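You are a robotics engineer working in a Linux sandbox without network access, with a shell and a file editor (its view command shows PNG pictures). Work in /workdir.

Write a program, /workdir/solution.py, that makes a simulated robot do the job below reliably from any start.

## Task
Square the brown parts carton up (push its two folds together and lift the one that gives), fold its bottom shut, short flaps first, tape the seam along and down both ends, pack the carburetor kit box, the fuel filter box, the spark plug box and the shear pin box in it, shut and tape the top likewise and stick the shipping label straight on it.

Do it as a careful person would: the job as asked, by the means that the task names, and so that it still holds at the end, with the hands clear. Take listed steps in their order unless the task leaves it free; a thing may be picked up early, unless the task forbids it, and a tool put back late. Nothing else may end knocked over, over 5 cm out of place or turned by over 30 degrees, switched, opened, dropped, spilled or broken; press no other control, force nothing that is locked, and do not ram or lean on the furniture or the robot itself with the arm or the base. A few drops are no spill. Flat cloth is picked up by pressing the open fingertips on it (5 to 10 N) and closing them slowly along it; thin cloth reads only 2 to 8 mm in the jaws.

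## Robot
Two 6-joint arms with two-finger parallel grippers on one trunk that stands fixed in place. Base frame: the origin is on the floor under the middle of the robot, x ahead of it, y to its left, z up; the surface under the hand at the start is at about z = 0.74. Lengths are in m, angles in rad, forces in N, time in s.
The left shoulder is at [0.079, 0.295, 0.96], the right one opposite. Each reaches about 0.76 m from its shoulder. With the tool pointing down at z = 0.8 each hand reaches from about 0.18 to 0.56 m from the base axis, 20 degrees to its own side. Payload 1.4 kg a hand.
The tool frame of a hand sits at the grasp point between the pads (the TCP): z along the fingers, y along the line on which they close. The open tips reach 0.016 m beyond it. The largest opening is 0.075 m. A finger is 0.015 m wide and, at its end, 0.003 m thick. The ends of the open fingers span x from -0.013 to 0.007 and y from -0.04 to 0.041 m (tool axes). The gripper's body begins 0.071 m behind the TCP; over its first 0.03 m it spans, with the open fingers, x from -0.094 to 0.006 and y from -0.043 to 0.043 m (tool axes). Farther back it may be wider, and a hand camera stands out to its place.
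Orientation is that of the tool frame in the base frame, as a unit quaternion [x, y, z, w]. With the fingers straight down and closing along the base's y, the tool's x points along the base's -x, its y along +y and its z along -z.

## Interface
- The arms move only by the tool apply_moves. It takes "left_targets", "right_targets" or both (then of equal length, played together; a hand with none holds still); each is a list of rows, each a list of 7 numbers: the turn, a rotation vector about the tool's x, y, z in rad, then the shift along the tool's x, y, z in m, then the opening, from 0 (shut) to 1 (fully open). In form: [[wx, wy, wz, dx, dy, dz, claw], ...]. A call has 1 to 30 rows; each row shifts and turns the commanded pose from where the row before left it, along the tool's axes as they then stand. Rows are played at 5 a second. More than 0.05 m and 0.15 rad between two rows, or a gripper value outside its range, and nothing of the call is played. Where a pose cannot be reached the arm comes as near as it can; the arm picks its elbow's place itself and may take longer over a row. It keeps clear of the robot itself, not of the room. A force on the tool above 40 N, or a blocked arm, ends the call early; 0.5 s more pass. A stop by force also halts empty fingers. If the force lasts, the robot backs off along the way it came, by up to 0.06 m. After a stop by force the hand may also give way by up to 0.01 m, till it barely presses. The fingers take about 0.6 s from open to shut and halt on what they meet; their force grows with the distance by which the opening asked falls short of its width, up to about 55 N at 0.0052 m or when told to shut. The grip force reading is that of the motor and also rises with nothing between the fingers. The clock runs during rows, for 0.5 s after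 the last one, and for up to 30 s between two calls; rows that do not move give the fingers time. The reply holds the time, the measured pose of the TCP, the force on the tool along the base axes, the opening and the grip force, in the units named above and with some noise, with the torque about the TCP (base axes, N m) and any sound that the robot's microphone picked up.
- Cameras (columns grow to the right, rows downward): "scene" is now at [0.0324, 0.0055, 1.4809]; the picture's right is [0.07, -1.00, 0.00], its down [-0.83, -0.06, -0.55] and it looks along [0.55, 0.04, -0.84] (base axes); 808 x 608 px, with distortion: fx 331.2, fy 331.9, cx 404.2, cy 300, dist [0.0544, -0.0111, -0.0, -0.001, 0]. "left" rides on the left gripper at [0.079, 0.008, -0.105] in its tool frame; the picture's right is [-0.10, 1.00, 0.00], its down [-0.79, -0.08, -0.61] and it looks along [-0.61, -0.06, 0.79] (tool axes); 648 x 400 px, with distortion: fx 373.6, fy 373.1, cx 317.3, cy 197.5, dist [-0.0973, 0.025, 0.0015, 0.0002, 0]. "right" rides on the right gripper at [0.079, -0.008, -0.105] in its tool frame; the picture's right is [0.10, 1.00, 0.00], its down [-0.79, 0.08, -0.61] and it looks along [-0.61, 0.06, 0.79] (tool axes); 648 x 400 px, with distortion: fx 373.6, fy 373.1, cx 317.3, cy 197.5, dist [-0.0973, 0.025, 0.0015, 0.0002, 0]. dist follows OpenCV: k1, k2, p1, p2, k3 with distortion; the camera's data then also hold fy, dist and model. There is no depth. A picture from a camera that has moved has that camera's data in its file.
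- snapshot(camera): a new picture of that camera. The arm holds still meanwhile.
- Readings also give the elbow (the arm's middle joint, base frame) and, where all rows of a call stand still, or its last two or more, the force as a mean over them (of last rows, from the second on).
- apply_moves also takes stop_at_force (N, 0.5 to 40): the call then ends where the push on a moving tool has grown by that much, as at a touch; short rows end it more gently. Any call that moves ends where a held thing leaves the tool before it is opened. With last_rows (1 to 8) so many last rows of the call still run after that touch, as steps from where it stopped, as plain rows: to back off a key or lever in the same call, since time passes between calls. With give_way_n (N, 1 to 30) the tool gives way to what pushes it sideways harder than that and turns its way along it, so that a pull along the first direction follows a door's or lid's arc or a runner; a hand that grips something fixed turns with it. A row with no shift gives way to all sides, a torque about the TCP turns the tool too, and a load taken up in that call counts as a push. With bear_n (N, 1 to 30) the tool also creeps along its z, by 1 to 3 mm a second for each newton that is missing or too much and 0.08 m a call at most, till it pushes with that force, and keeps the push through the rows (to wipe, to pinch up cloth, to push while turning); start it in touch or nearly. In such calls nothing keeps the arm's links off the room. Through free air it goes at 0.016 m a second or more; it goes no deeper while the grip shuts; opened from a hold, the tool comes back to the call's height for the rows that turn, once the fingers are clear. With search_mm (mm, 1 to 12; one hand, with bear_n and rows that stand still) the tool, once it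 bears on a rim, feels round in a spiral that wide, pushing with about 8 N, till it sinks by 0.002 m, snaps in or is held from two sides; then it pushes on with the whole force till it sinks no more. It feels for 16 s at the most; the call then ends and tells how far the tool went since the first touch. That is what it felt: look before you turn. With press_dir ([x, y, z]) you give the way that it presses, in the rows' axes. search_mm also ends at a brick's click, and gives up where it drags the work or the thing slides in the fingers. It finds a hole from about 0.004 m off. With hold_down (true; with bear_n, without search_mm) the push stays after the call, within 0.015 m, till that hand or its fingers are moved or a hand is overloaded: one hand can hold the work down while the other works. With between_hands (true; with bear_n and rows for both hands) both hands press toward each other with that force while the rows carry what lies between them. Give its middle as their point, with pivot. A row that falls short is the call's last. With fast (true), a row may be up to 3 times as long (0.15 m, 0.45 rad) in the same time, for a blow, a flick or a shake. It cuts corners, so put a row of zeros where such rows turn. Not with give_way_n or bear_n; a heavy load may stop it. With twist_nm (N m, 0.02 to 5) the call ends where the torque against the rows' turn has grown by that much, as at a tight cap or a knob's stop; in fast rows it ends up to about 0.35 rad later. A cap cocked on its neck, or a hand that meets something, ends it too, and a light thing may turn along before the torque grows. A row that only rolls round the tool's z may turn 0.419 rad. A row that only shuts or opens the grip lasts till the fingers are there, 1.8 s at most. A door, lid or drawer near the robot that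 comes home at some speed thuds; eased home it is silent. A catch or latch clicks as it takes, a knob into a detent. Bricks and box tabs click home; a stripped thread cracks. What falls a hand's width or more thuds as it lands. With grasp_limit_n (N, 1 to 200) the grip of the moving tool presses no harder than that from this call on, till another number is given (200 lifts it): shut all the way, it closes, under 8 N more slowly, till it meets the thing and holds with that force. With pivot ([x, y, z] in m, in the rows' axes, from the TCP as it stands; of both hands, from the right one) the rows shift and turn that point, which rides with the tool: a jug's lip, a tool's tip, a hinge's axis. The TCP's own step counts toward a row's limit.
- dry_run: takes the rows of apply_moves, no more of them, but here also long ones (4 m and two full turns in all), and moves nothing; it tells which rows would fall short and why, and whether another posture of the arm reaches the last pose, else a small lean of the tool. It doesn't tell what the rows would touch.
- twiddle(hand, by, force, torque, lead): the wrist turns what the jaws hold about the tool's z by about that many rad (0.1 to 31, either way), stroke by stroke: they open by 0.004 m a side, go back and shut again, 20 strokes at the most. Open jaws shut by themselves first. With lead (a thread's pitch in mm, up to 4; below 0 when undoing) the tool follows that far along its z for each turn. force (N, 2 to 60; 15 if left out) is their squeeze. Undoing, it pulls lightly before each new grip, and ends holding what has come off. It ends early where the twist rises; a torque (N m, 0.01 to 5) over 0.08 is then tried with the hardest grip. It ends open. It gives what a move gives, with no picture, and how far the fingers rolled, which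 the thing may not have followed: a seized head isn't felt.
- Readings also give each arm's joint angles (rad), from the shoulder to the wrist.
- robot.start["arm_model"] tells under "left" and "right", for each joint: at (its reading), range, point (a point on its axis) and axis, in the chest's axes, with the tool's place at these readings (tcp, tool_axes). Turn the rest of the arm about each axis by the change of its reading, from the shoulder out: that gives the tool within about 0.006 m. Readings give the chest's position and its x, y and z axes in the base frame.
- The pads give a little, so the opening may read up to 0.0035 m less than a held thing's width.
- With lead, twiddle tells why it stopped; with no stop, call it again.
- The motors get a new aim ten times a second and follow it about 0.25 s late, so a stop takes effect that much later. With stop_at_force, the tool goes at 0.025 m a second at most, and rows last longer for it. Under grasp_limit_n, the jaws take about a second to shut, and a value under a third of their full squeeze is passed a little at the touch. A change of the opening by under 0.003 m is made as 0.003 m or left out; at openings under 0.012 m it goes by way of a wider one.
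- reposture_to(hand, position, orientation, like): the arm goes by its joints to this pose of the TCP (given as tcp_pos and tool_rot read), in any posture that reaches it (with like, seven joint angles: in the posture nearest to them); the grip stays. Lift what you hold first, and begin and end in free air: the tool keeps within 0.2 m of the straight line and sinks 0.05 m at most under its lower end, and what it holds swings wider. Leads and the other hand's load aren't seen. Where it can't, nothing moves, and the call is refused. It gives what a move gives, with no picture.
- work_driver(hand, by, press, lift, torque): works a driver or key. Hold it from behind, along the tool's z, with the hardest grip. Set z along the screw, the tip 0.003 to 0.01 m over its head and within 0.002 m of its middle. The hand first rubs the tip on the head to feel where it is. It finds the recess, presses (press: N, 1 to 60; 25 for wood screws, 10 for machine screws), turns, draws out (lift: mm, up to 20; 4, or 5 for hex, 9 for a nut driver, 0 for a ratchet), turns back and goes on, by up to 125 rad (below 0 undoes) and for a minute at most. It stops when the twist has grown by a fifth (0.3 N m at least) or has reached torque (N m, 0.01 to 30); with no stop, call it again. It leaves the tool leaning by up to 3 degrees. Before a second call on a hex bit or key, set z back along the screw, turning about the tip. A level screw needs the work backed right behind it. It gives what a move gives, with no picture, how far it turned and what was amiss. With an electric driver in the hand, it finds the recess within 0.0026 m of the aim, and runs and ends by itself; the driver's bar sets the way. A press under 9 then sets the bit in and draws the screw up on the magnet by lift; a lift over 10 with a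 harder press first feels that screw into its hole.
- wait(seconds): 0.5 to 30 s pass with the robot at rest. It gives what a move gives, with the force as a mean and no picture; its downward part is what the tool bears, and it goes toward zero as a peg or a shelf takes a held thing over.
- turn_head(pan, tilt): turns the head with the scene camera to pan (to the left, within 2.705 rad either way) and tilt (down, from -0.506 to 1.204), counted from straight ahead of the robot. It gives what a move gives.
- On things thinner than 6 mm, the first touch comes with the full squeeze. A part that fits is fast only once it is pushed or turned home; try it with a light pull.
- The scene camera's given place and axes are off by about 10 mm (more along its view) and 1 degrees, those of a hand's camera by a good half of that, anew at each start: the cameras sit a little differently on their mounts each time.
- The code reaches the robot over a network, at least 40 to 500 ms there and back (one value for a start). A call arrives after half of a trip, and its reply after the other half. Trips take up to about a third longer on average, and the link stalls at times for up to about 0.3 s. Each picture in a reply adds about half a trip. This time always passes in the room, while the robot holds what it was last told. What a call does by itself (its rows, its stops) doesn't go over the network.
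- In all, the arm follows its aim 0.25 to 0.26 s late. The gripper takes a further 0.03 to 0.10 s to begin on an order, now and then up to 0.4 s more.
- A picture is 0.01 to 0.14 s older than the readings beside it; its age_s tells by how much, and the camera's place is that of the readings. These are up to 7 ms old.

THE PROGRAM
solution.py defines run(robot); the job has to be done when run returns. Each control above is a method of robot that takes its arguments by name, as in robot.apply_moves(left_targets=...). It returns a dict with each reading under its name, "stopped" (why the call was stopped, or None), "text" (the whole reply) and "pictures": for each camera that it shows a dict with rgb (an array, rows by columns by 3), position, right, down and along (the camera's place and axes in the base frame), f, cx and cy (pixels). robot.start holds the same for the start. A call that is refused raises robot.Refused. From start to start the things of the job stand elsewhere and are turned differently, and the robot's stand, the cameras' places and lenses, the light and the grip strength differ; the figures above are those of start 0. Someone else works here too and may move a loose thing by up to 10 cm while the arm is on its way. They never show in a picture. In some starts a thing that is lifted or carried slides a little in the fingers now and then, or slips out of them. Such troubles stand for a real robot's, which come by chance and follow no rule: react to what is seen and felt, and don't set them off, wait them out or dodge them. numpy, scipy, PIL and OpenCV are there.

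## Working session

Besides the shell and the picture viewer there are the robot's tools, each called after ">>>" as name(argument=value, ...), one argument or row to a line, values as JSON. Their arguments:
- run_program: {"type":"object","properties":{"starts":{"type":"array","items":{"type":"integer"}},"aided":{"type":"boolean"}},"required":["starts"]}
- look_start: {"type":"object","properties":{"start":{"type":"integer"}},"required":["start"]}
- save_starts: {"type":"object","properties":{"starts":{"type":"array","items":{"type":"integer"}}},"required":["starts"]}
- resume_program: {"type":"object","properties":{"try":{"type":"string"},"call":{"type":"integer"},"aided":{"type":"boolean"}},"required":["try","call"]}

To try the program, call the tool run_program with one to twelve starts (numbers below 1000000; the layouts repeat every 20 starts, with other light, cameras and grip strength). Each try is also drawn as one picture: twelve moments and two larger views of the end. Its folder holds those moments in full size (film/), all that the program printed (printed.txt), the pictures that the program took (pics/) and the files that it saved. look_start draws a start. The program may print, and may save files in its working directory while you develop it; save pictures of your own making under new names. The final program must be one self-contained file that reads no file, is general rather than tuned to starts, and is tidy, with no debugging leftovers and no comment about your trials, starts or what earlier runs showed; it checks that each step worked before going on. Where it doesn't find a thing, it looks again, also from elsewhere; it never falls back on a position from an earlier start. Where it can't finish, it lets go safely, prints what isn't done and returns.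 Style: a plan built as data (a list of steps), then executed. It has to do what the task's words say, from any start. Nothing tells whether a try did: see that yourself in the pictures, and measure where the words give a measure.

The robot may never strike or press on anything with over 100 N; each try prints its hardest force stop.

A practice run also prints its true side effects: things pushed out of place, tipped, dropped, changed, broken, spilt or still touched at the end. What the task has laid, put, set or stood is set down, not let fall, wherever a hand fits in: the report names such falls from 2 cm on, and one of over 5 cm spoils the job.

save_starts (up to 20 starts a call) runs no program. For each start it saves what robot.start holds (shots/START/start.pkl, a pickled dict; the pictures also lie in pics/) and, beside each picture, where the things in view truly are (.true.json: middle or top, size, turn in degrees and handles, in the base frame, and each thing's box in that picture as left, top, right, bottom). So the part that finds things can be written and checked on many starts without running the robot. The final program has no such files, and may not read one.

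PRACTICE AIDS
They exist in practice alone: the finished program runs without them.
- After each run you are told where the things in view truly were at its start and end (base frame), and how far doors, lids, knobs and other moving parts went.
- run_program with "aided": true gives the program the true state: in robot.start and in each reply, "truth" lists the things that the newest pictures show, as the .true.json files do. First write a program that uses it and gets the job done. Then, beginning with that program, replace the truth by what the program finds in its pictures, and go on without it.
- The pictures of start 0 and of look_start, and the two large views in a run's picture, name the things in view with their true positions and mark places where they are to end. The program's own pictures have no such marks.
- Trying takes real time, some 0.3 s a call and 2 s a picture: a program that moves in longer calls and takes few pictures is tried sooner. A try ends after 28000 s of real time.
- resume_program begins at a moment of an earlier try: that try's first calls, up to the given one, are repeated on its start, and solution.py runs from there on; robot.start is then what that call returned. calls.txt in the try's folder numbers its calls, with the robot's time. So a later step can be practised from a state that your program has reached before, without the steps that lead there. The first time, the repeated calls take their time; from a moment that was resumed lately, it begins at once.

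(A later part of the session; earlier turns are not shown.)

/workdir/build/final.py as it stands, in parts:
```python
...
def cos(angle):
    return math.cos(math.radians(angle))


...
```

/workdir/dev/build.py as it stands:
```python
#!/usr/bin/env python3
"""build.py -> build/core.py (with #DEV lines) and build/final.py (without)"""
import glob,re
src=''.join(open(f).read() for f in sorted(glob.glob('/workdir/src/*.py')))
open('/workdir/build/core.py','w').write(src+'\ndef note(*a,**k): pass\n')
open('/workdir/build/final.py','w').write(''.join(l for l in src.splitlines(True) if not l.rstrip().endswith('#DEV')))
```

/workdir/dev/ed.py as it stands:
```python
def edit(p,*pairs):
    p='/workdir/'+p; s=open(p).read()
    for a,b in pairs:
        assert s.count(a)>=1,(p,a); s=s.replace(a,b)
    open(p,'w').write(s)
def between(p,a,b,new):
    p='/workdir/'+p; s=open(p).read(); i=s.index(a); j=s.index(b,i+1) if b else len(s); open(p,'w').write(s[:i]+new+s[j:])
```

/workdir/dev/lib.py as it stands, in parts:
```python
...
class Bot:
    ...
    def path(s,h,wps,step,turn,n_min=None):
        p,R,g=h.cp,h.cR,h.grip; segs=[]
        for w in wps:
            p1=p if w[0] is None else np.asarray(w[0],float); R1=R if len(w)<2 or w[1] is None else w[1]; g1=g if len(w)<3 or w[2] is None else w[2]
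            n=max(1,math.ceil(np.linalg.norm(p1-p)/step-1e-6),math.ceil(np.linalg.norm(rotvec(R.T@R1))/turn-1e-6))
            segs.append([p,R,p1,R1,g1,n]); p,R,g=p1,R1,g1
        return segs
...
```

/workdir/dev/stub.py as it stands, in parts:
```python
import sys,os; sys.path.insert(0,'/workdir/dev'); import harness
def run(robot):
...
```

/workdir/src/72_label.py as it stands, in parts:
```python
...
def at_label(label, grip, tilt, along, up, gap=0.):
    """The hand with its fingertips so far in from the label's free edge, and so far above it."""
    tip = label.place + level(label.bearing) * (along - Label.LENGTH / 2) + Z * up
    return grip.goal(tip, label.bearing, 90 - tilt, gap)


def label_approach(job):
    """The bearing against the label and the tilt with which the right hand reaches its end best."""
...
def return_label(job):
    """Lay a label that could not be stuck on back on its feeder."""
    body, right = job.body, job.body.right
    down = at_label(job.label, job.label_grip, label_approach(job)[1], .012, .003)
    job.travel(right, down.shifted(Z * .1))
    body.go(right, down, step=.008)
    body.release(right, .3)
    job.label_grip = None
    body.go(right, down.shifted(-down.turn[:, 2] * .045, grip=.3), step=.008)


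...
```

```bash
cd /workdir; cat > /tmp/e.py <<'EOF'
import sys; sys.path.insert(0,'/workdir/dev')
from ed import *
edit('src/72_label.py',
("""    down = at_label(job.label, job.label_grip, label_approach(job)[1], .012, .003)
""","""    tilt = label_approach(job)[1]
    down = at_label(job.label, job.label_grip, tilt, .016, .003 + .026 * math.cos(math.radians(tilt)))
"""))
EOF
python3 /tmp/e.py; python3 dev/build.py
sed -n 1,560p build/final.py
```

```text
"""Square a flat carton, shut and tape its bottom, pack four boxes, shut and tape its top, label it.

The job is the list PLAN at the end of this file. Lengths are in m, forces in N and angles in
degrees, except for joint angles, which are in rad. All places are in the robot's base frame.
"""
import math
import re
from collections import Counter
from dataclasses import astuple, dataclass, field, replace
from functools import partial
from itertools import product

import cv2
import numpy as np
from scipy.linalg import block_diag
from scipy.ndimage import binary_dilation, binary_erosion, binary_fill_holes, binary_opening
from scipy.optimize import minimize
from scipy.spatial.transform import Rotation


class Trouble(Exception):
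    """A step did not go as it should."""


# ---------------------------------------------------------------------------------------------
# Geometry
# ---------------------------------------------------------------------------------------------

X, Y, Z = np.eye(3)
NOTHING = np.zeros(3)
TABLE = .74


def vec(*values):
    return np.array(values, float)


def size(v):
    return float(np.linalg.norm(v))


def unit(v):
    return v / size(v)


def sin(angle):
    return math.sin(math.radians(angle))


def cos(angle):
    return math.cos(math.radians(angle))


def atan(y, x):
    return math.degrees(math.atan2(y, x))


def heading(v):
    return atan(v[1], v[0])


def level(angle):
    """The level direction with this heading."""
    return vec(cos(angle), sin(angle), 0)


def nearest(angle, target, period=360):
    """The angle that is equivalent to this one and nearest to the target."""
    return (angle - target + period / 2) % period - period / 2 + target


def at_height(point, z):
    return vec(point[0], point[1], z)


def from_rotvec(w):
    return cv2.Rodrigues(np.asarray(w, float))[0]


def to_rotvec(matrix):
    return Rotation.from_matrix(matrix).as_rotvec()


def spin(axis, angle):
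    return from_rotvec(axis * math.radians(angle))


def blend(first, second, share):
    """The orientation part way from the first to the second."""
    return first @ from_rotvec(to_rotvec(first.T @ second) * share)


def frame(z, x):
    """Axes with this z, and with x as near to the given one as it can be."""
    z = unit(z)
    x = unit(x - z * (x @ z))
    return np.c_[x, np.cross(z, x), z]


def tool(bearing, tilt, roll=0):
    """A hand that leans from straight down toward a bearing; at roll 0 its camera is behind."""
    return spin(Z, bearing) @ spin(Y, -tilt) @ frame(-Z, -X) @ spin(Z, roll)


def tool_along(value, table):
    """The hand for a value between those of a table {value: (bearing, tilt, roll)}."""
    return tool(*[np.interp(value, list(table), column) for column in zip(*table.values())])


@dataclass
class Block:
    """A cuboid."""
    middle: np.ndarray
    axes: np.ndarray
    half: np.ndarray

    def corners(self):
        signs = np.array([(i, j, k) for i in (-1, 1) for j in (-1, 1) for k in (-1, 1)])
        return self.middle + (signs * self.half) @ self.axes.T

    def grown(self, margin):
        return replace(self, half=self.half + margin)

    def gap(self, balls):
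        """The least distance to balls, which are rows of x, y, z and radius."""
        beyond = np.abs((balls[:, :3] - self.middle) @ self.axes) - self.half
        outside = np.linalg.norm(np.maximum(beyond, 0), axis=1)
        return float((outside + np.minimum(beyond.max(1), 0) - balls[:, 3]).min())

    def inset(self, points):
        """How far points lie within the outline of an upright block, as seen from above."""
        return float((self.half - np.abs((points - self.middle) @ self.axes))[..., :2].min())

    def floor_gap(self, other):
        """The distance between the outlines of two upright blocks, as seen from above."""
        a, b = self.corners(), other.corners()
        sides = np.c_[self.axes[:, :2], other.axes[:, :2]]
        a, b = a @ sides, b @ sides
        return float(np.maximum(a.min(0) - b.max(0), b.min(0) - a.max(0)).max())


def upright(place, bearing, length, width, height, foot=TABLE):
    return Block(at_height(place, foot + height / 2), spin(Z, bearing), vec(length, width, height) / 2)


def ball_row(start, end, radius, count):
    return np.c_[np.linspace(start, end, count), np.full(count, radius)]


def ball_gap(a, b):
    return float((np.linalg.norm(a[:, None, :3] - b[None, :, :3], axis=2) - a[:, None, 3] - b[:, 3]).min())


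# ---------------------------------------------------------------------------------------------
# The arms
# ---------------------------------------------------------------------------------------------

LOW = vec(-2.583, -1.536, .3, -1.536, .035, -2.059)
HIGH = vec(3.019, 2.059, 3.054, 1.536, 3.107, 2.059)
SPARE = vec(.1, .1, .25, .1, .1, .1)    # of the joints' ranges, on the way through free air
STIFFNESS = vec(80, 80, 80, 10, 10, 10)      # N m / rad, of the motors
FLEX = vec(.001, .0012, .0003, .013, .009, .013)   # rad / N m, behind the motors
MOST_YIELD = .088       # a hand that stays much farther behind its command counts as blocked
FLANGE = np.array([[0., 0, 1], [0, 1, 0], [-1, 0, 0]])
WIDEST = .075
TIP = vec(0, 0, .016)
FINGER_BALLS = 14
BASE_PLATE = Block(vec(0, 0, .835), np.eye(3), vec(.16, .44, .015))


def chain(side, q):
    """The TCP, the tool's axes, and a point on and the axis of each joint (side 1 is left)."""
    axes = (-side * Z, Y, Y, Y, side * Z, -side * X)
    zeros = (0, 0, math.pi / 2, 0, math.pi / 2, 0)
    links = ((.02, 0, 0), (0, 0, .264), (.245, 0, .06), (.074, 0, 0), (0, 0, 0), (.1663, 0, -.044))
    point, turn, points, hinges = vec(.06, side * .3, .96), np.eye(3), [], []
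    for angle, axis, zero, link in zip(q, axes, zeros, links):
        points.append(point)
        hinges.append(turn @ axis)
        turn = turn @ from_rotvec(axis * (angle - zero))
        point = point + turn @ link
    return point, turn @ FLANGE, np.array(points), np.array(hinges)


def solve_joints(side, point, turn):
    """The joints for a pose, regardless of their ranges. Beyond its reach the arm is stretched."""
    wrist = point - turn @ vec(.044, 0, .1663) - vec(.06, side * .3, .96)
    swing = math.atan2(wrist[1], wrist[0])
    hand = from_rotvec(-swing * Z) @ turn @ FLANGE.T
    sway, pitch = math.asin(np.clip(hand[1, 0], -1, 1)), math.atan2(-hand[2, 0], hand[0, 0])
    rest = from_rotvec(-sway * Z) @ from_rotvec(-pitch * Y) @ hand
    out = math.hypot(wrist[0], wrist[1]) - .02 - .074 * math.cos(pitch)
    up = wrist[2] + .074 * math.sin(pitch)
    upper, fore = .264, math.hypot(.245, .06)
    span = (out ** 2 + up ** 2 - upper ** 2 - fore ** 2) / (2 * upper * fore)
    bend = math.acos(np.clip(span, -1, 1))
    shoulder = math.atan2(out, up) - math.atan2(fore * math.sin(bend), upper + fore * math.cos(bend))
    elbow = bend + math.atan2(.06, .245)
    nod = nearest(pitch - shoulder - elbow + math.pi / 2, 0, 2 * math.pi)
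    return vec(-side * swing, shoulder, elbow - max(0, span - 1), nod, math.pi / 2 + side * sway,
               -side * math.atan2(rest[2, 1], rest[1, 1]))


def leeway(q):
    """How far the joints are from the ends of their ranges."""
    return float(min((q - LOW).min(), (HIGH - q).min()))


def weight_torque(side, q):
    """What the arm's own weight exerts on each joint."""
    point, turn, joints, hinges = chain(side, q)
    masses = ((1., (joints[1] + joints[2]) / 2), (.9, (joints[2] + joints[3]) / 2),
              (.4, (joints[3] + joints[4]) / 2), (.35, joints[4]), (.55, point - turn @ vec(.04, 0, .09)))
    torque = np.zeros(6)
    for n, (mass, middle) in enumerate(masses, 2):
        torque[:n] += (np.cross(middle - joints[:n], -9.81 * mass * Z) * hinges[:n]).sum(1)
    return torque


def hand_balls(opening):
    """Balls that fill a hand, in the tool frame; those of the fingers come first."""
    finger = ((0, .003, .009, .007), (-.008, .005, -.006, .011), (-.004, .007, -.026, .011),
              (-.026, .008, -.026, .014), (-.008, .011, -.05, .015), (-.04, .011, -.048, .016),
              (-.076, .012, -.055, .017))
    balls = [(x, s * (opening / 2 + y), z, r) for x, y, z, r in finger for s in (-1, 1)]
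    balls += [(x, y, -.086, .024) for x in (-.072, -.016) for y in (-.022, .022)]
    balls += [(-.044, 0, -.115, .032), (-.044, 0, -.155, .032), (.02, 0, -.108, .011),
              (.055, 0, -.12, .011), (.088, 0, -.12, .019)]
    return np.array(balls)


def arm_balls(side, q, opening, load=None):
    """Balls that fill an arm and its load. The last seven are the upper arm."""
    point, turn, joints, hinges = chain(side, q)
    hand = np.r_[hand_balls(opening), load.balls] if load else hand_balls(opening)
    motor = side * hinges[4]
    crook = joints[2] - np.cross(hinges[2], unit(joints[3] - joints[2])) * .055
    return np.r_[np.c_[point + hand[:, :3] @ turn.T, hand[:, 3]],
                 ball_row(joints[4], joints[4] + motor * .055, .032, 3),
                 ball_row(joints[3], joints[4] + motor * .04, .032, 3),
                 ball_row(joints[3], crook, .036, 8), ball_row(joints[2], joints[1], .042, 7)]


def body_gap(balls):
    """How much nearer an arm may come to the robot's base plate, the arms' feet and the head's mast."""
    lower = balls[:-7]
    feet = np.c_[lower[:, 0] - .06, np.abs(lower[:, 1]) - .3, np.maximum(lower[:, 2] - .96, 0)]
    return min(BASE_PLATE.gap(lower) - .011, (np.linalg.norm(feet, axis=1) - lower[:, 3]).min() - .068,
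               (np.hypot(balls[:, 0] + .04, balls[:, 1]) - balls[:, 3]).min() - .036)


@dataclass
class Load:
    """What a hand holds, in the tool frame: balls that fill it, its weight and where that acts."""
    balls: np.ndarray
    weight: float = 0.
    balance: np.ndarray = field(default_factory=TIP.copy)


@dataclass
class Goal:
    """The tool's point `at` is to rest at `place` and exert `push` there, bearing its load or not."""
    place: np.ndarray
    turn: np.ndarray
    grip: float = None
    push: np.ndarray = field(default_factory=NOTHING.copy)
    at: np.ndarray = field(default_factory=TIP.copy)
    bearing_load: bool = True

    def joints(self, side):
        return solve_joints(side, self.place - self.turn @ self.at, self.turn)

    def shifted(self, step, **changes):
        return replace(self, place=self.place + step, **changes)


class Arm:
    """One arm: its readings, its commanded pose, and how both differ from where it truly is."""

    def __init__(self, name, side):
        self.name, self.side = name, side
        self.offset, self.flex = np.zeros(6), FLEX.copy()
        self.reading = self.opening = self.aim = None
        self.grip = 1.
        self.aim_known = True
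        self.load = None
        self.put_back = None   # a function that sets down what the hand holds

    def read(self, reply):
        self.reading = np.delete(reply[self.name + '_joint angles'], 2)
        self.opening = reply[self.name + '_opening']

    def relax(self, reply):
        """Take the measured pose as the commanded one, as the robot does at a stop."""
        self.aim = (np.array(reply[self.name + '_tcp_pos']),
                    Rotation.from_quat(reply[self.name + '_tool_rot']).as_matrix())

    def aim_joints(self):
        return solve_joints(self.side, *self.aim)

    def torque(self):
        return STIFFNESS * (self.aim_joints() - self.reading)

    def joints(self):
        return self.reading + self.offset + self.flex * (weight_torque(self.side, self.reading) - self.torque())

    def turn(self):
        return chain(self.side, self.joints())[1]

    def point(self, at=TIP):
        point, turn = chain(self.side, self.joints())[:2]
        return point + turn @ at

    def here(self, at=TIP, **changes):
        return Goal(self.point(at), self.turn(), at=at, **changes)

    def balls(self, q=None):
        return arm_balls(self.side, self.joints() if q is None else q, self.opening, self.load)

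    def comfort(self, goal, blocks=()):
        """The least of the joints' leeway at a goal and ten times the arm's clearance there."""
        q, opening = goal.joints(self.side), WIDEST * (self.grip if goal.grip is None else goal.grip)
        balls, asked = arm_balls(self.side, q, opening), self.asked(q, goal)
        above = (balls[FINGER_BALLS:, 2] - balls[FINGER_BALLS:, 3]).min() - TABLE
        beside = body_gap(arm_balls(self.side, asked, opening)) + .012
        return min(leeway(q), leeway(asked) + .1, 10 * min(above, beside, *(block.gap(balls) for block in blocks)))

    def ease(self, goal, wanted=.2):
        """The goal, with the hand leaned outward as far as it takes to give the joints some leeway."""
        if leeway(goal.joints(self.side)) >= wanted:
            return goal
        outward = tool(heading(goal.place - vec(.06, self.side * .3, 0)), 70)[:, 2]
        axis = unit(np.cross(goal.turn[:, 2], outward))
        leaned = [replace(goal, turn=spin(axis, angle) @ goal.turn) for angle in range(0, 42, 2)]
        return max(leaned, key=lambda each: min(wanted, leeway(each.joints(self.side))))

    def asked(self, q, goal=None):
        """The joints to ask for, so that the soft arm rests at q with its load and exerts a goal's force."""
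        point, turn, joints, hinges = chain(self.side, q)
        torque = np.cross(hinges, goal.place - joints) @ goal.push if goal else np.zeros(6)
        if self.load and (not goal or goal.bearing_load):
            torque += np.cross(hinges, point + turn @ self.load.balance - joints) @ Z * self.load.weight
        if torque.any():
            torque = torque / max(1, size(chain(self.side, q + torque / STIFFNESS)[0] - point) / MOST_YIELD)
        return q - self.offset - self.flex * (weight_torque(self.side, q) - torque) + torque / STIFFNESS

    def command(self, goal):
        """The joints to ask for a goal, within what the robot allows."""
        q = self.ease(goal, .04).joints(self.side)
        if leeway(q) < -.15:
            raise Trouble(f'the {self.name} hand cannot reach there')
        q = self.asked(q, goal)
        if goal.push.any() and size(goal.place - self.point(goal.at)) < .025:
            lead = size(chain(self.side, q)[0] - chain(self.side, self.reading)[0])
            q = self.reading + (q - self.reading) / max(1, lead / (MOST_YIELD + .004))
        return np.clip(q, LOW + .005, HIGH - .005)


# ---------------------------------------------------------------------------------------------
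# Cameras, and their calibration together with the arms
# ---------------------------------------------------------------------------------------------

class View:
    """An undistorted picture, with the camera's pose as it was read and as it truly was."""

    def __init__(self, picture, arm=None):
        self.focus, self.middle = vec(picture['f'], picture['fy']), vec(picture['cx'], picture['cy'])
        lens = np.r_[np.c_[np.diag(self.focus), self.middle], [Z]]
        straight = cv2.initUndistortRectifyMap(lens, np.array(picture['dist'], float), None, lens,
                                               picture['rgb'].shape[1::-1], cv2.CV_32FC1)
        self.rgb = cv2.remap(picture['rgb'], *straight, cv2.INTER_CUBIC)
        self.robot, self.cast, self.hsv = np.zeros((0, 4)), np.ones(3), None
        self.told = np.array(picture['position']), np.c_[picture['right'], picture['down'], picture['along']]
        self.place, self.axes = self.told
        self.side = arm.side if arm else 0
        if arm:
            self.reading = arm.reading
            self.strain = weight_torque(arm.side, arm.reading) - arm.torque()
            self.hand = chain(arm.side, arm.reading)[:2]

    def pose(self, errors):
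        """The true pose, given the mount's shift and turn and the joints' offsets and flex."""
        place, axes = self.told
        if self.side:
            point, turn = chain(self.side, self.reading + errors[6:12] + errors[12:18] * self.strain)[:2]
            change = turn @ self.hand[1].T
            place, axes = point + change @ (place - self.hand[0]), change @ axes
        return place + axes @ errors[:3], axes @ from_rotvec(errors[3:6])

    def pixels(self, points):
        local = (np.reshape(points, (-1, 3)) - self.place) @ self.axes
        return local[:, :2] / np.maximum(local[:, 2:], .02) * self.focus + self.middle

    def slopes(self, pixels):
        return (np.reshape(pixels, (-1, 2)) - self.middle) / self.focus

    def on_level(self, pixels, z):
        """Where the rays of these pixels meet the level plane at height z."""
        slopes = self.slopes(pixels)
        rays = np.c_[slopes, np.ones(len(slopes))] @ self.axes.T
        return self.place + rays * (z - self.place[2]) / np.minimum(rays[:, 2:], -.01)


def features(view):
    grey = cv2.cvtColor(view.rgb, cv2.COLOR_RGB2GRAY)
    keys, looks = cv2.SIFT_create(1500, contrastThreshold=.02).detectAndCompute(grey, None)
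    if len(keys) < 10:
        return np.zeros((0, 2)), np.zeros((0, 128), np.float32)
    return view.slopes(np.array([key.pt for key in keys]) - .25), np.sqrt(looks / looks.sum(1, keepdims=True))


def matches(first, second):
    """Index pairs of the features that two pictures share."""
    (slopes_a, looks_a), (slopes_b, looks_b) = first, second
    if min(len(looks_a), len(looks_b)) < 10:
        return []
    unlike = 1 - looks_a @ looks_b.T
    rows, best = np.arange(len(unlike)), unlike.argmin(1)
    two = np.partition(unlike, 1, axis=1)
    moved = np.linalg.norm(slopes_a - slopes_b[best], axis=1) > .007
    rows = rows[(unlike.argmin(0)[best] == rows) & (two[:, 0] < .6 * two[:, 1]) & moved]
    if len(rows) < 10:
        return []
    _, fits = cv2.findEssentialMat(slopes_a[rows], slopes_b[best[rows]], np.eye(3), cv2.RANSAC, .999, .003)
    if fits is None or fits.sum() < 10:
        return []
    rows = rows[fits.ravel() > 0]
    return list(zip(rows, best[rows]))


def sightings(views):
    """Marks that show in several views: for each sighting its mark, its view and its slopes."""
    found = [features(view) for view in views]
    parent = {}

    def root(key):
        while parent.setdefault(key, key) != key:
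            parent[key] = key = parent[parent[key]]
        return key

    for i in range(len(views)):
        for j in range(i):
            for a, b in matches(found[i], found[j]):
                parent[root((i, *found[i][0][a]))] = root((j, *found[j][0][b]))
    tracks = {}
    for key in list(parent):
        tracks.setdefault(root(key), []).append(key)
    tracks = [track for track in tracks.values() if len({key[0] for key in track}) == len(track) > 2]
    if len(tracks) < 40:
        raise Trouble('the cameras see too little in common')
    table = np.array([(n, *key) for n, track in enumerate(tracks) for key in track])
    return table[:, 0].astype(int), table[:, 1].astype(int), table[:, 2:]


class Calibration:
    """Bundle adjustment of the cameras' mounts and of the joints' offsets and flex."""
    PART = {0: slice(0, 6), 1: slice(6, 24), -1: slice(24, 42)}
    HAND = np.r_[.004, .004, .006, [.007] * 3, .015, .01, .01, .025, .035, .04, FLEX * .2]
    SPREAD = np.r_[.007, .007, .012, [.013] * 3, HAND, HAND]
    USUAL = np.r_[np.zeros(18), FLEX, np.zeros(12), FLEX]
    JITTER = {0: [.0002] * 3 + [.001] * 3, 1: [.0005] * 3 + [.002] * 3, -1: [.0005] * 3 + [.002] * 3}

    def __init__(self, views):
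        self.views = views
        self.mark, self.view, self.slopes = sightings(views)
        self.spread = np.concatenate([self.SPREAD] + [self.JITTER[view.side] for view in views])
        self.usual = np.r_[self.USUAL, np.zeros(6 * len(views))]
        self.errors = self.usual.copy()
        places, axes, _ = self.cameras()
        rays = np.einsum('kij,kj->ki', axes[self.view], np.c_[self.slopes, np.ones(len(self.slopes))])
        across = np.eye(3) - rays[:, :, None] * rays[:, None, :] / (rays ** 2).sum(1)[:, None, None]
        pull = self.per_mark(np.einsum('kij,kj->ki', across, places[self.view])) + 1e-4 * vec(.7, 0, .8)
        self.points = np.linalg.solve(self.per_mark(across) + 1e-4 * np.eye(3), pull[..., None])[..., 0]
        self.adjust(40, 20, 10, 5, 3, 2, 1.5, 1, 1, 1)

    def per_mark(self, values):
        sums = np.zeros((self.mark.max() + 1, *values.shape[1:]))
        np.add.at(sums, self.mark, values)
        return sums

    def cameras(self):
        """All camera poses, and how they change with the errors."""
        places, axes, change = [], [], np.zeros((len(self.views), 6, len(self.errors)))
        for k, view in enumerate(self.views):
            part, own = self.PART[view.side], slice(42 + 6 * k, 48 + 6 * k)
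            place, turn = view.pose(self.errors[part])
            for j, nudge in enumerate(np.eye(part.stop - part.start) * 1e-5, part.start):
                nudged = view.pose(self.errors[part] + nudge)
                twist = nudged[1] @ turn.T
                change[k, :, j] = np.r_[nudged[0] - place, twist[2, 1], twist[0, 2], twist[1, 0]] / 1e-5
            change[k, :, own] = np.eye(6)
            places.append(place + self.errors[own][:3])
            axes.append(from_rotvec(self.errors[own][3:]) @ turn)
        return np.array(places), np.array(axes), change.reshape(-1, len(self.errors))

    def adjust(self, *tolerances):
        """One robust Gauss-Newton step for each tolerance, in pixels."""
        count = len(self.views)
        for tolerance in tolerances:
            places, axes, change = self.cameras()
            axes = axes[self.view]
            for settle in (True, True, False):
                rays = self.points[self.mark] - places[self.view]
                local = np.einsum('kj,kji->ki', rays, axes)
                depth = np.maximum(local[:, 2:], .05)
                miss = 370 * (self.slopes - local[:, :2] / depth)
                self.miss = np.linalg.norm(miss, axis=1)
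                trust = (depth[:, 0] > .17) / (tolerance + self.miss ** 2 / tolerance) ** 2
                by_point = (axes.transpose(0, 2, 1)[:, :2] - (local[:, :2] / depth)[:, :, None]
                            * axes[:, None, :, 2]) * 370 / depth[:, :, None]
                firm = self.per_mark(np.einsum('k,kai,kaj->kij', trust, by_point, by_point)) + 100 * np.eye(3)
                pull = self.per_mark(np.einsum('k,kai,ka->ki', trust, by_point, miss))
                give = np.linalg.inv(firm)
                if settle:
                    self.points += np.einsum('nij,nj->ni', give, pull)
            by_camera = np.concatenate([-by_point, np.cross(by_point, rays[:, None, :])], 2)
            own, force = np.zeros((count, 6, 6)), np.zeros((count, 6))
            np.add.at(own, self.view, np.einsum('k,kai,kaj->kij', trust, by_camera, by_camera))
            np.add.at(force, self.view, np.einsum('k,kai,ka->ki', trust, by_camera, miss))
            link = np.zeros((count, 6, len(self.points), 3))
            link[self.view, :, self.mark] = np.einsum('k,kai,kaj->kij', trust, by_camera, by_point)
            passed = np.einsum('vinj,njk->vink', link, give, optimize=True).reshape(6 * count, -1)
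            link = link.reshape(6 * count, -1)
            self.normal = change.T @ (block_diag(*own) - passed @ link.T) @ change + np.diag(self.spread ** -2)
            step = np.linalg.solve(self.normal, change.T @ (force.ravel() - passed @ pull.ravel())
                                   - (self.errors - self.usual) / self.spread ** 2)
            self.errors += step
            self.points += np.einsum('nij,nj->ni', give, pull - (link.T @ (change @ step)).reshape(-1, 3))

    def sure_marks(self):
        """Which marks were seen well from both a hand and elsewhere."""
        from_hand = np.array([view.side != 0 for view in self.views])[self.view]
        return self.per_mark((self.miss < 1) * from_hand * 1.) >= 3

    def result(self):
        return {side: self.errors[part].copy() for side, part in self.PART.items()}


# ---------------------------------------------------------------------------------------------
# Moving and looking
# ---------------------------------------------------------------------------------------------

class Body:
    """The robot, commanded in true places."""

    def __init__(self, robot):
        self.robot = robot
        self.left, self.right = self.arms = Arm('left', 1), Arm('right', -1)
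        self.errors = {side: Calibration.USUAL[part] for side, part in Calibration.PART.items()}
        self.casts = {side: np.ones(3) for side in self.errors}
        self.sounds = []
        for arm in self.arms:
            arm.read(robot.start)
            arm.relax(robot.start)

    def call(self, name, **arguments):
        try:
            reply = getattr(self.robot, name)(**arguments)
        except self.robot.Refused as refusal:
            raise Trouble(f'the robot refused a move ({refusal})') from refusal
```

```bash
cd /workdir; sed -i 's/\.026 \* math\.cos(math\.radians(tilt)))/.026 * cos(tilt))/' src/72_label.py; grep -n "cos(tilt)" src/72_label.py; grep -v '#DEV$' src/50_things.py
```

```text
108:    down = at_label(job.label, job.label_grip, tilt, .016, .003 + .026 * cos(tilt))
# ---------------------------------------------------------------------------------------------
# The things, and how to find them
# ---------------------------------------------------------------------------------------------

# Colours after balancing on the grey table: least and greatest hue, and the saturation at an edge.
BROWN = (22, 40, .22)
RED = (-18, 14, .33)
PALE_RED = (-25, 14, .16)
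GUN_COLOURS = (-18, 40, .52)
PALE_GUN_COLOURS = (-18, 39, .37)


def table_colour(view, leeway):
    """The colour of the table in a picture: that of the pixels there which are about as grey as the camera shows grey."""
    spots = np.array([(x, y, TABLE) for x in np.arange(.25, .62, .01) for y in np.arange(-.6, .5, .01)])
    u, v = view.pixels(spots).round().astype(int).T
    seen = (u >= 0) & (u < view.rgb.shape[1]) & (v >= 0) & (v < view.rgb.shape[0])
    colours = (view.rgb[v[seen], u[seen]][~hidden(view)[v[seen], u[seen]]] + 1.) / view.cast
    colours = colours[np.ptp(colours, axis=1) < leeway * colours.max(1)]
    return view.cast * (np.median(colours, axis=0) if len(colours) > 20 else 115)


def colour_cast(views):
    """How a camera shows grey."""
    return np.median([colour / colour.mean() for colour in (table_colour(view, .3) for view in views)], axis=0)


def balanced(view):
    """Hue, saturation and brightness without the grain, such that the table is grey and of brightness 1."""
    if view.hsv is None:
        smooth = cv2.bilateralFilter(view.rgb.astype(np.float32) + 1, 5, 16, 2)
        view.hsv = cv2.cvtColor(smooth / table_colour(view, .2).astype(np.float32), cv2.COLOR_RGB2HSV)
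    return view.hsv


def outline(view, points):
    return cv2.convexHull(view.pixels(points).astype(np.float32))[:, 0]


def covered(view, blocks):
    mask = np.zeros(view.rgb.shape[:2], np.uint8)
    for block in blocks:
        cv2.fillConvexPoly(mask, outline(view, block.corners()).round().astype(np.int32), 1)
    return mask > 0


def hidden(view, blocks=()):
    """The pixels that the robot or these blocks may cover."""
    mask = np.zeros(view.rgb.shape[:2], np.uint8)
    depths = (view.robot[:, :3] - view.place) @ view.axes[:, 2]
    for pixel, radius, depth in zip(view.pixels(view.robot[:, :3]), view.robot[:, 3], depths):
        if depth > .03:
            slant = math.hypot(1, size(view.slopes(pixel)) / 2)
            cv2.circle(mask, pixel.astype(int).tolist(), int((radius + .003) * slant / depth * view.focus[0] + 2), 1, -1)
    return (mask > 0) | covered(view, [*blocks, *([] if view.side else [BASE_PLATE])])


def hue_depth(hue, low, high):
    return ((high - low) / 2 - np.abs(nearest(hue, (low + high) / 2) - (low + high) / 2)) / 3


def tinted(view, colour):
    """For each pixel, from 1 where it has this colour to -1 where it has not."""
    low, high, edge = colour
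    hue, saturation, brightness = cv2.split(balanced(view))
    return np.minimum.reduce([(saturation - edge) / .12, hue_depth(hue, low, high), (brightness - .2) / .05]).clip(-1, 1)


def tinted_in_glare(view, low, high, chroma):
    """Like `tinted`, but by hue and chroma in linear light, which the white of a glare leaves as they are."""
    hue, saturation, brightness = cv2.split(cv2.cvtColor(cv2.cvtColor(balanced(view), cv2.COLOR_HSV2RGB) ** 2.2,
                                                         cv2.COLOR_RGB2HSV))
    return np.minimum(4 * saturation * brightness / chroma - 2.4, hue_depth(hue, low, high)).clip(-1, 1)


def without_lettering(view, evidence):
    return cv2.morphologyEx(evidence, cv2.MORPH_CLOSE, np.ones((21, 21) if view.side else (7, 7)))


def without_holes(evidence):
    solid = cv2.morphologyEx((evidence > 0).astype(np.uint8), cv2.MORPH_CLOSE, np.ones((5, 5), np.uint8))
    return np.where(binary_erosion(binary_fill_holes(solid), iterations=2), np.float32(1), evidence)


def patches(evidence, least=25):
    """The pixels of each connected patch, largest first."""
    mask = cv2.morphologyEx((evidence > 0).astype(np.uint8), cv2.MORPH_CLOSE, np.ones((3, 3), np.uint8))
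    _, labels, stats, _ = cv2.connectedComponentsWithStats(mask)
    order = [n for n in np.argsort(-stats[:, cv2.CC_STAT_AREA]) if n and stats[n, cv2.CC_STAT_AREA] >= least]
    return [np.argwhere(labels == n)[:, ::-1] for n in order[:12]]


def within_reach(point):
    return -.15 < point[0] < .8 and abs(point[1]) < .8


class Fit:
    """Lays the outline of a shape over the evidence in a picture.

    A shape is a function from numbers to solids, each given by its corners. `cover` tells how well
    the pixels within the outline agree, `spill` how much of its border is of the same colour, and
    `seen` how much of it is in view.
    """

    def __init__(self, view, evidence, shape, starts, steps, unknown):
        self.view, self.shape = view, shape
        pixels = view.pixels(np.concatenate([solid for start in starts for solid in shape(start)]))
        pad = 8 + .15 * np.ptp(pixels, axis=0).max()
        self.corner = np.floor(pixels.min(0) - pad).clip(-500, 1000)
        self.extent = np.ceil(pixels.max(0) + pad - self.corner).clip(1, 900).astype(int)
        self.zoom = float(np.clip(300 / self.extent.max(), .5, 4))
        self.known, self.evidence = self.cut(~unknown), self.cut(np.where(unknown, 0, evidence))
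        self.values = self.refine(np.array(max(starts, key=self.score), float), steps)
        inside = self.draw(self.values) > 127
        border = (cv2.dilate(inside.astype(np.uint8), np.ones((17, 17), np.uint8)) > 0) & ~cv2.dilate(
            inside.astype(np.uint8), np.ones((7, 7), np.uint8)).astype(bool)
        self.seen = self.known[inside].sum() / max(1, inside.sum())
        self.cover = (self.evidence[inside] > 0).sum() / max(1, self.known[inside].sum())
        self.spill = (self.evidence[border] > 0).sum() / max(1, self.known[border].sum())
        self.quality = self.cover - self.spill if self.seen > .3 else 0

    def cut(self, picture):
        return cv2.warpAffine(picture.astype(np.float32), np.c_[np.eye(2), -self.corner] * self.zoom,
                              (self.extent * self.zoom).astype(int).tolist())

    def polygon(self, solid):
        return (((outline(self.view, solid) - self.corner) * self.zoom).clip(-5000, 5000) * 16).astype(np.int32)

    def draw(self, values):
        mask = np.zeros(self.evidence.shape, np.uint8)
        for solid in self.shape(values):
            cv2.fillConvexPoly(mask, self.polygon(solid), 255, cv2.LINE_AA, 4)
        return mask

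    def score(self, values):
        return float(np.vdot(self.draw(values).astype(np.float32), self.evidence)) / 255

    def refine(self, values, steps):
        for scale in (1, .3):
            simplex = values + np.r_[[np.zeros(len(steps))], np.diag(steps) * scale]
            values = minimize(lambda tried: -self.score(tried), values, method='Nelder-Mead', options=dict(
                initial_simplex=simplex, maxfev=50 * len(steps), xatol=1, fatol=.3)).x
        return values


class CartonFit(Fit):
    """A fit of faces that are each of even brightness; later faces cover earlier ones.

    The numbers are x, y, bearing, shear and the flaps' angles. The last five leave their
    expected values only for good evidence.
    """

    def __init__(self, view, evidence, shape, starts, steps, unknown):
        self.expected, self.shade = starts[0][3:], None
        super().__init__(view, evidence, shape, starts, steps, unknown)

    def score(self, values):
        if self.shade is None:
            self.shade = self.cut(np.log(balanced(self.view)[..., 2] + .3))
        faces = np.zeros(self.evidence.shape, np.uint8)
        for n, face in enumerate(self.shape(values), 1):
            cv2.fillConvexPoly(faces, self.polygon(face), n, cv2.LINE_8, 4)
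        counted = (faces > 0) & (self.known > .9)
        labels, shade = faces[counted], self.shade[counted]
        means = np.bincount(labels, shade) / np.bincount(labels).clip(1)
        uneven = np.minimum(np.abs(shade - means[labels]) * 1.5, .6).sum()
        surprise = 25 * np.log1p(((values[3:] - self.expected) / 8) ** 2).sum() + 10 * abs(values[3])
        return float(self.evidence[counted].sum() - uneven - surprise * self.zoom ** 2)

    def refine(self, values, steps):
        values = np.r_[super().refine(values, steps)[:4], values[4:]]
        for k in range(4, len(values)):
            values = max((np.r_[values[:k], angle, values[k + 1:]] for angle in range(-40, 100, 8)), key=self.score)
        return super().refine(values, steps)


def thickest(patch):
    """The pixel that lies deepest inside a patch."""
    corner = patch.min(0) - 1
    mask = np.zeros(np.ptp(patch, axis=0) + 3, np.uint8)
    mask[tuple((patch - corner).T)] = 1
    return corner + np.unravel_index(cv2.distanceTransform(mask, cv2.DIST_L2, 5).argmax(), mask.shape)


def search(view, evidence, shape, height, bearings, unknown, centre=lambda patch: patch.mean(0), least=.65):
    """Fit a shape of x, y and bearing to each patch that may be it; returns the best fit or None."""
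    fits = []
    for patch in patches(np.where(unknown, 0, evidence)):
        middle = view.on_level(centre(patch), height)[0]
        starts = [vec(*middle[:2], bearing) for bearing in bearings]
        expected = cv2.contourArea(outline(view, np.concatenate(shape(starts[0]))))
        if within_reach(middle) and .12 < len(patch) / max(expected, 1) < 2.5:
            fits.append(Fit(view, evidence, shape, starts, (.008, .008, 8), unknown))
    best = max(fits, key=lambda fit: fit.quality * min(1, fit.seen + .3), default=None)
    return best if best and best.quality > least else None


@dataclass(eq=False)
class Box:
    name: str
    measures: tuple
    colour: tuple
    top: tuple      # the hues and the chroma of its top in linear light
    place: np.ndarray = None
    bearing: float = 0.
    packed: bool = False

    def block(self, values=None):
        x, y, bearing = (*self.place[:2], self.bearing) if values is None else values
        return upright((x, y), bearing, *self.measures)

    def shape(self, values):
        return [self.block(values).corners()]

    def tint(self, view):
        return np.maximum(tinted(view, self.colour), tinted_in_glare(view, *self.top))

    def evidence(self, view):
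        return without_lettering(view, self.tint(view))

    def find(self, view, blocks=()):
        carton = not view.side and binary_opening(tinted(view, BROWN) > 0, iterations=5)
        fit = search(view, self.evidence(view), self.shape, TABLE + self.measures[2] * .7, range(0, 180, 15),
                     hidden(view, blocks) | carton)
        if fit:
            self.place, self.bearing = at_height(fit.values, TABLE), fit.values[2]
        return fit

    def refine(self, view):
        """Fit it again, near where it is thought to be; a small part of it in view will do."""
        fit = Fit(view, self.evidence(view), self.shape, [(*self.place[:2], self.bearing)], (.008, .008, 5), hidden(view))
        self.place, self.bearing = at_height(fit.values, TABLE), fit.values[2]
        return fit if fit.seen > .1 and fit.cover - fit.spill > .45 else None


@dataclass(eq=False)
class Gun:
    """The tape gun. Its own axes: x from the handle's middle to the roller, z up as it lies."""
    place: np.ndarray = None
    bearing: float = 0.
    name = 'tape gun'
    HEIGHT = TABLE + .029
    ROLL = vec(.1244, .024, 0)
    ROLLER = vec(.231, -.032, 0)
    BALANCE, WEIGHT = vec(.11, .01, 0), 4.5
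    HANDLE = Block(NOTHING, np.eye(3), vec(.06, .011, .015)).corners()
    REEL = ROLL + [level(angle) * .054 + Z * z for angle in range(0, 360, 20) for z in (-.025, .025)]
    HUB = ROLL + [level(angle) * .038 + Z * .026 for angle in range(0, 360, 20)]
    LOOSE_TAPE = np.array([(x, y, z) for x, y in ((.15, .05), (.243, -.032), (.231, -.044)) for z in (-.024, .024)])

    def point(self, own):
        return self.place + spin(Z, self.bearing) @ own

    @property
    def middle(self):
        return self.point(self.ROLL)

    def block(self):
        return upright(self.point(vec(.093, .017, 0)), self.bearing, .307, .125, .06)

    @staticmethod
    def evidence(view):
        return tinted(view, GUN_COLOURS)

    def shape(self, values, solids=(HANDLE, REEL)):
        """Its solids, given the x and y of its roll and its bearing."""
        return [at_height(values, self.HEIGHT) + (solid - self.ROLL) @ spin(Z, values[2]).T for solid in solids]

    def adopt(self, fit):
        self.bearing = nearest(fit.values[2], -50)
        self.place = at_height(fit.values, self.HEIGHT) - spin(Z, self.bearing) @ self.ROLL
        return fit

    def find(self, view, blocks=()):
        fit = search(view, self.evidence(view), self.shape, self.HEIGHT, range(0, 360, 4), hidden(view, blocks), thickest, .7)
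        return self.adopt(fit) if fit and fit.seen > .6 else None

    def refine(self, view):
        """Fit it again from close by, where glare spares only the red of its handle and hub."""
        starts = [vec(*self.middle[:2] + shift, self.bearing) for shift in product((0, -.02, .02), repeat=2)]
        return self.adopt(Fit(view, tinted(view, PALE_RED), partial(self.shape, solids=(self.HANDLE, self.HUB)),
                              starts, (.008, .008, 4), hidden(view)))


@dataclass(eq=False)
class Label:
    """The label, lying level. The bearing points away from the end that overhangs its feeder."""
    place: np.ndarray = None
    bearing: float = 0.
    height: float = TABLE + .075
    laid: bool = False
    name = 'shipping label'
    LENGTH, WIDTH = .114, .076

    def block(self, values=None):
        x, y, bearing = (*self.place[:2], self.bearing) if values is None else values
        return upright((x, y), bearing, self.LENGTH, self.WIDTH, 0, self.height)

    def shape(self, values):
        return [self.block(values).corners()]

    def feeder(self):
        return upright(self.place + level(self.bearing) * .026, self.bearing, .125, .125, .075)

    @staticmethod
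    def evidence(view):
        _, saturation, brightness = cv2.split(balanced(view))
        white = np.minimum((brightness - 1.35) / .25, (.25 - saturation) / .05).clip(-1, 1)
        return without_holes(white) if view.side else without_lettering(view, white)

    def find(self, view, blocks=()):
        far = self.place is not None and ~covered(view, [self.block().grown(.12)])
        fit = search(view, self.evidence(view), self.shape, self.height, range(0, 180, 15), hidden(view, blocks) | far)
        if fit:
            self.place = at_height(fit.values, self.height)
            self.bearing = nearest(fit.values[2], heading(self.place) / 2, 180)
        return fit

    def refine(self, view, by_size=False):
        """Fit it again, near where it is thought to be. From close by, its size can also tell its height."""
        ray = unit(at_height(self.place, self.height) - view.place) * by_size
        fit = Fit(view, self.evidence(view), lambda values: [self.block(values[:3]).corners() + ray * values[3]],
                  [(*self.place[:2], self.bearing, 0)], (.008, .008, 5, .02), hidden(view))
        self.place, self.bearing = at_height(fit.values, self.height) + ray * fit.values[3], fit.values[2]
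        self.height = self.place[2]
        return fit


@dataclass(eq=False)
class FlatCarton:
    """The folded carton. The bearing points from its bottom flaps to its top flaps."""
    place: np.ndarray = None
    bearing: float = 0.
    name = 'flat carton'

    def block(self, values=None):
        x, y, bearing = (*self.place[:2], self.bearing) if values is None else values
        return upright((x, y), bearing, .256, .361, .009)

    @property
    def middle(self):
        return self.place

    def point(self, ahead, left, up):
        return self.place + spin(Z, self.bearing) @ vec(ahead, left, up)

    def way_to(self, spot):
        return size(spot.place - self.place) + abs(spot.bearing - self.bearing) / 500

    def toward(self, spot, share):
        """Part way to a spot. It turns late, when it is clear of its old neighbours."""
        return FlatCarton(self.place + (spot.place - self.place) * share,
                          self.bearing + (spot.bearing - self.bearing) * share ** 2)

    @staticmethod
    def evidence(view):
        return cv2.morphologyEx(np.minimum(tinted(view, BROWN), -Gun.evidence(view)), cv2.MORPH_CLOSE, np.ones((5, 5)))

    def find(self, view, blocks=()):
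        fit = search(view, self.evidence(view), lambda values: [self.block(values).corners()], TABLE + .009,
                     range(-90, 90, 6), hidden(view, blocks))
        if fit:
            self.place, self.bearing = at_height(fit.values, TABLE), nearest(fit.values[2], 0, 180)
        return fit


@dataclass(eq=False)
class Carton:
    """The squared carton. The bearing runs along its seam, away from the robot.

    `flaps` are the angles of the near, far, left and right flap of the end that is being shut:
    0 is in line with the wall, 90 is shut. `quarters` counts the quarter turns from bottom up.
    """
    place: np.ndarray
    bearing: float
    flaps: np.ndarray
    quarters: int = 0
    shear: float = 0.
    name = 'carton'
    LENGTH, WIDTH, HEIGHT, FLAP, BOARD = .21, .15, .106, .075, .0037

    @property
    def along(self):
        return level(self.bearing)

    @property
    def across(self):
        return level(self.bearing + 90)

    @property
    def middle(self):
        return at_height(self.place, TABLE + (.129, .109, .0567)[self.quarters])

    def point(self, along, across, up):
        """A point, counted from the middle of the shut upper face."""
        return self.middle + self.along * along + self.across * across + Z * (self.HEIGHT / 2 + self.BOARD + up)

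    def block(self):
        if self.quarters == 1:
            return upright(self.place - self.along * .036, self.bearing, .19, .165, .22)
        height = self.point(0, 0, self.FLAP * max(0, *map(cos, self.flaps)))[2] - TABLE
        near, far, left, right = (self.FLAP * sin(max(0, -angle)) for angle in self.flaps)
        return upright(self.place + (self.along * (far - near) + self.across * (left - right)) / 2, self.bearing,
                       .22 + near + far, .16 + left + right, height)

    def faces(self, eye):
        """The floor, the walls and the flaps, in the order in which they cover each other."""
        rim = np.array([X * along * (self.LENGTH + self.BOARD) + level(90 + self.shear) * across * (self.WIDTH + self.BOARD)
                        + Z * self.HEIGHT for along, across in ((-1, -1), (-1, 1), (1, 1), (1, -1))]) / 2
        drop, walls, flaps = Z * (.181 if self.quarters == 0 else .109), [], []
        for k, angle in zip((0, 2, 1, 3), self.flaps):
            a, b = rim[k], rim[(k + 1) % 4]
            walls.append([a - drop, b - drop, b, a])
            slot, rise = unit(b - a) * .002, Z * self.BOARD * (sin(angle) / 2 - (k % 2 == 0))
            a, b = a + slot + rise, b - slot + rise
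            reach = (Z * cos(angle) + unit(np.cross(slot, Z)) * sin(angle)) * (self.FLAP + self.BOARD / 2 * sin(angle))
            flaps.append([a, b, b + reach, a + reach])
        axes = spin(Z, self.bearing) @ spin(Y, -90 * (self.quarters == 1))
        floor, walls, flaps = (self.middle + np.array(part) @ axes.T for part in ([rim - drop], walls, flaps))
        return [*floor, *(face for part in (walls, flaps)
                          for face in sorted(part, key=lambda face: -size(face[2:].mean(0) - eye)))]

    def find(self, view, blocks=(), clutter=False):
        def posed(values):
            return replace(self, place=at_height(values, TABLE), bearing=values[2],
                           shear=values[3] * (self.quarters != 1), flaps=values[4:] if len(values) > 4 else self.flaps)

        evidence, unknown = without_holes(tinted(view, BROWN)), hidden(view, blocks) | clutter
        places = [view.on_level(patch.mean(0), self.point(0, 0, -.04)[2])[0]
                  for patch in patches(np.where(unknown, 0, evidence), 3000)]
        places = [self.place] + [place for place in places if size((place - self.place)[:2]) < .16]
        count = 4 if self.quarters == 1 else 8
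        starts = [np.r_[place[:2], self.bearing + turn, 0, self.flaps][:count] for place in places for turn in (-15, 0, 15)]
        fit = CartonFit(view, evidence, lambda values: posed(values).faces(view.place), starts,
                        (.008, .008, 5, 5, 10, 10, 10, 10)[:count], unknown)
        vars(self).update(vars(posed(fit.values)))
        return fit

    def shows_near_flap(self, view):
        """Whether the near flap covers its part of the mouth. The outline hardly tells."""
        part = Block(self.point(-.073, 0, -.004), spin(Z, self.bearing), vec(.022, .06, 0))
        return (tinted(view, BROWN)[covered(view, [part])] > 0).mean() > .8

    def shows_tape(self, view, alongs, z):
        """Whether the centre line is more colourful than the card beside it, at each of these places."""
        spots = np.array([at_height(self.place + self.along * along, z) for along in alongs])
        saturation = cv2.blur(balanced(view)[..., 1], (3, 3))
        on, left, right = (saturation[tuple(view.pixels(spots + self.across * aside).round().astype(int).T[::-1])]
                           for aside in (0, .05, -.05))
        return on > np.maximum(left, right) + .15


def find_leaflet(marks):
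    """The leaning board with the instructions, as the plane that holds the most marks."""
    marks = marks[(marks[:, 2] > TABLE + .02) & (marks[:, 2] < TABLE + .3) & (marks[:, 0] < .9)]
    best = []
    for bearing in range(-70, 71):
        axes = spin(Z, bearing) @ spin(Y, 27)
        depths = marks @ axes[:, 0]
        for depth in np.arange(.1, .5, .004) - TABLE * sin(27) + .25:
            on = np.abs(depths - depth) < .005
            if on.sum() > len(best):
                best, found = marks[on], (axes, depth)
    if len(best) < 20:
        return None
    axes, depth = found
    across = np.percentile(best @ axes[:, 1], (3, 97)).mean()
    middle = axes @ vec(depth, across, (TABLE + .133 - depth * axes[2, 0]) / axes[2, 2])
    return Block(middle, axes, vec(.004, .23, .155))


def find_table(view, blocks):
    """Lay the outline of the table top round the blocks, over the edges of the grey that the head sees."""
    step, depth, width, origin = .005, 150, 270, vec(.55, -.05, TABLE)
    _, saturation, brightness = cv2.split(balanced(view))
    grey = np.minimum((.25 - saturation) / .1, (.55 - np.abs(np.log(brightness))) / .2).clip(0, 1)
    layers = np.dstack([np.log(view.rgb + 10.), grey]).astype(np.float32)
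    layers[hidden(view, blocks) | binary_dilation(view.rgb.max(2) == 0, iterations=3)] = np.nan
    cells = np.arange(-200, 200) * step

    def best(bearing):
        middles = np.array([block.middle - origin for block in blocks]) @ spin(Z, bearing)
        spots = origin + cells[:, None, None] * level(bearing) + cells[:, None] * level(bearing + 90)
        pixels = view.pixels(spots).reshape(*spots.shape[:2], 2).astype(np.float32)
        above = cv2.remap(layers, pixels, None, cv2.INTER_LINEAR, borderValue=[np.nan] * 4)
        score = .6 * cv2.blur(np.nan_to_num(above[..., 3] - .5), (width, depth))
        for axis, half, side in ((0, depth // 2, (width, 1)), (1, width // 2, (1, depth))):
            contrast = np.minimum(np.linalg.norm(np.gradient(above[..., :3], axis=axis), axis=2) / .1, 1)
            for way in (-1, 1):
                edge = np.nan_to_num(contrast * np.roll(above[..., 3], 2 * way, axis))
                score += np.roll(cv2.blur(edge, side), -way * half, axis)
            score -= np.expand_dims(np.abs(cells[:, None] - middles[:, axis]).max(1) > half * step, 1 - axis)
        peak = np.unravel_index(score.argmax(), score.shape)
        return score[peak], upright(spots[peak], bearing, depth * step, width * step, 0)

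    return max(map(best, np.arange(-60, 61, 1.)), key=lambda pair: pair[0])[1]


def boxes():
    return [Box('carburetor kit box', (.100, .054, .034), (200, 245, .3), (210, 250, 1.5)),
            Box('fuel filter box', (.085, .042, .042), (90, 150, .24), (90, 175, .8)),
            Box('spark plug box', (.088, .050, .026), (41, 66, .4), (34, 56, 3)),
            Box('shear pin box', (.070, .045, .030), RED, (-18, 10, 2))]
```

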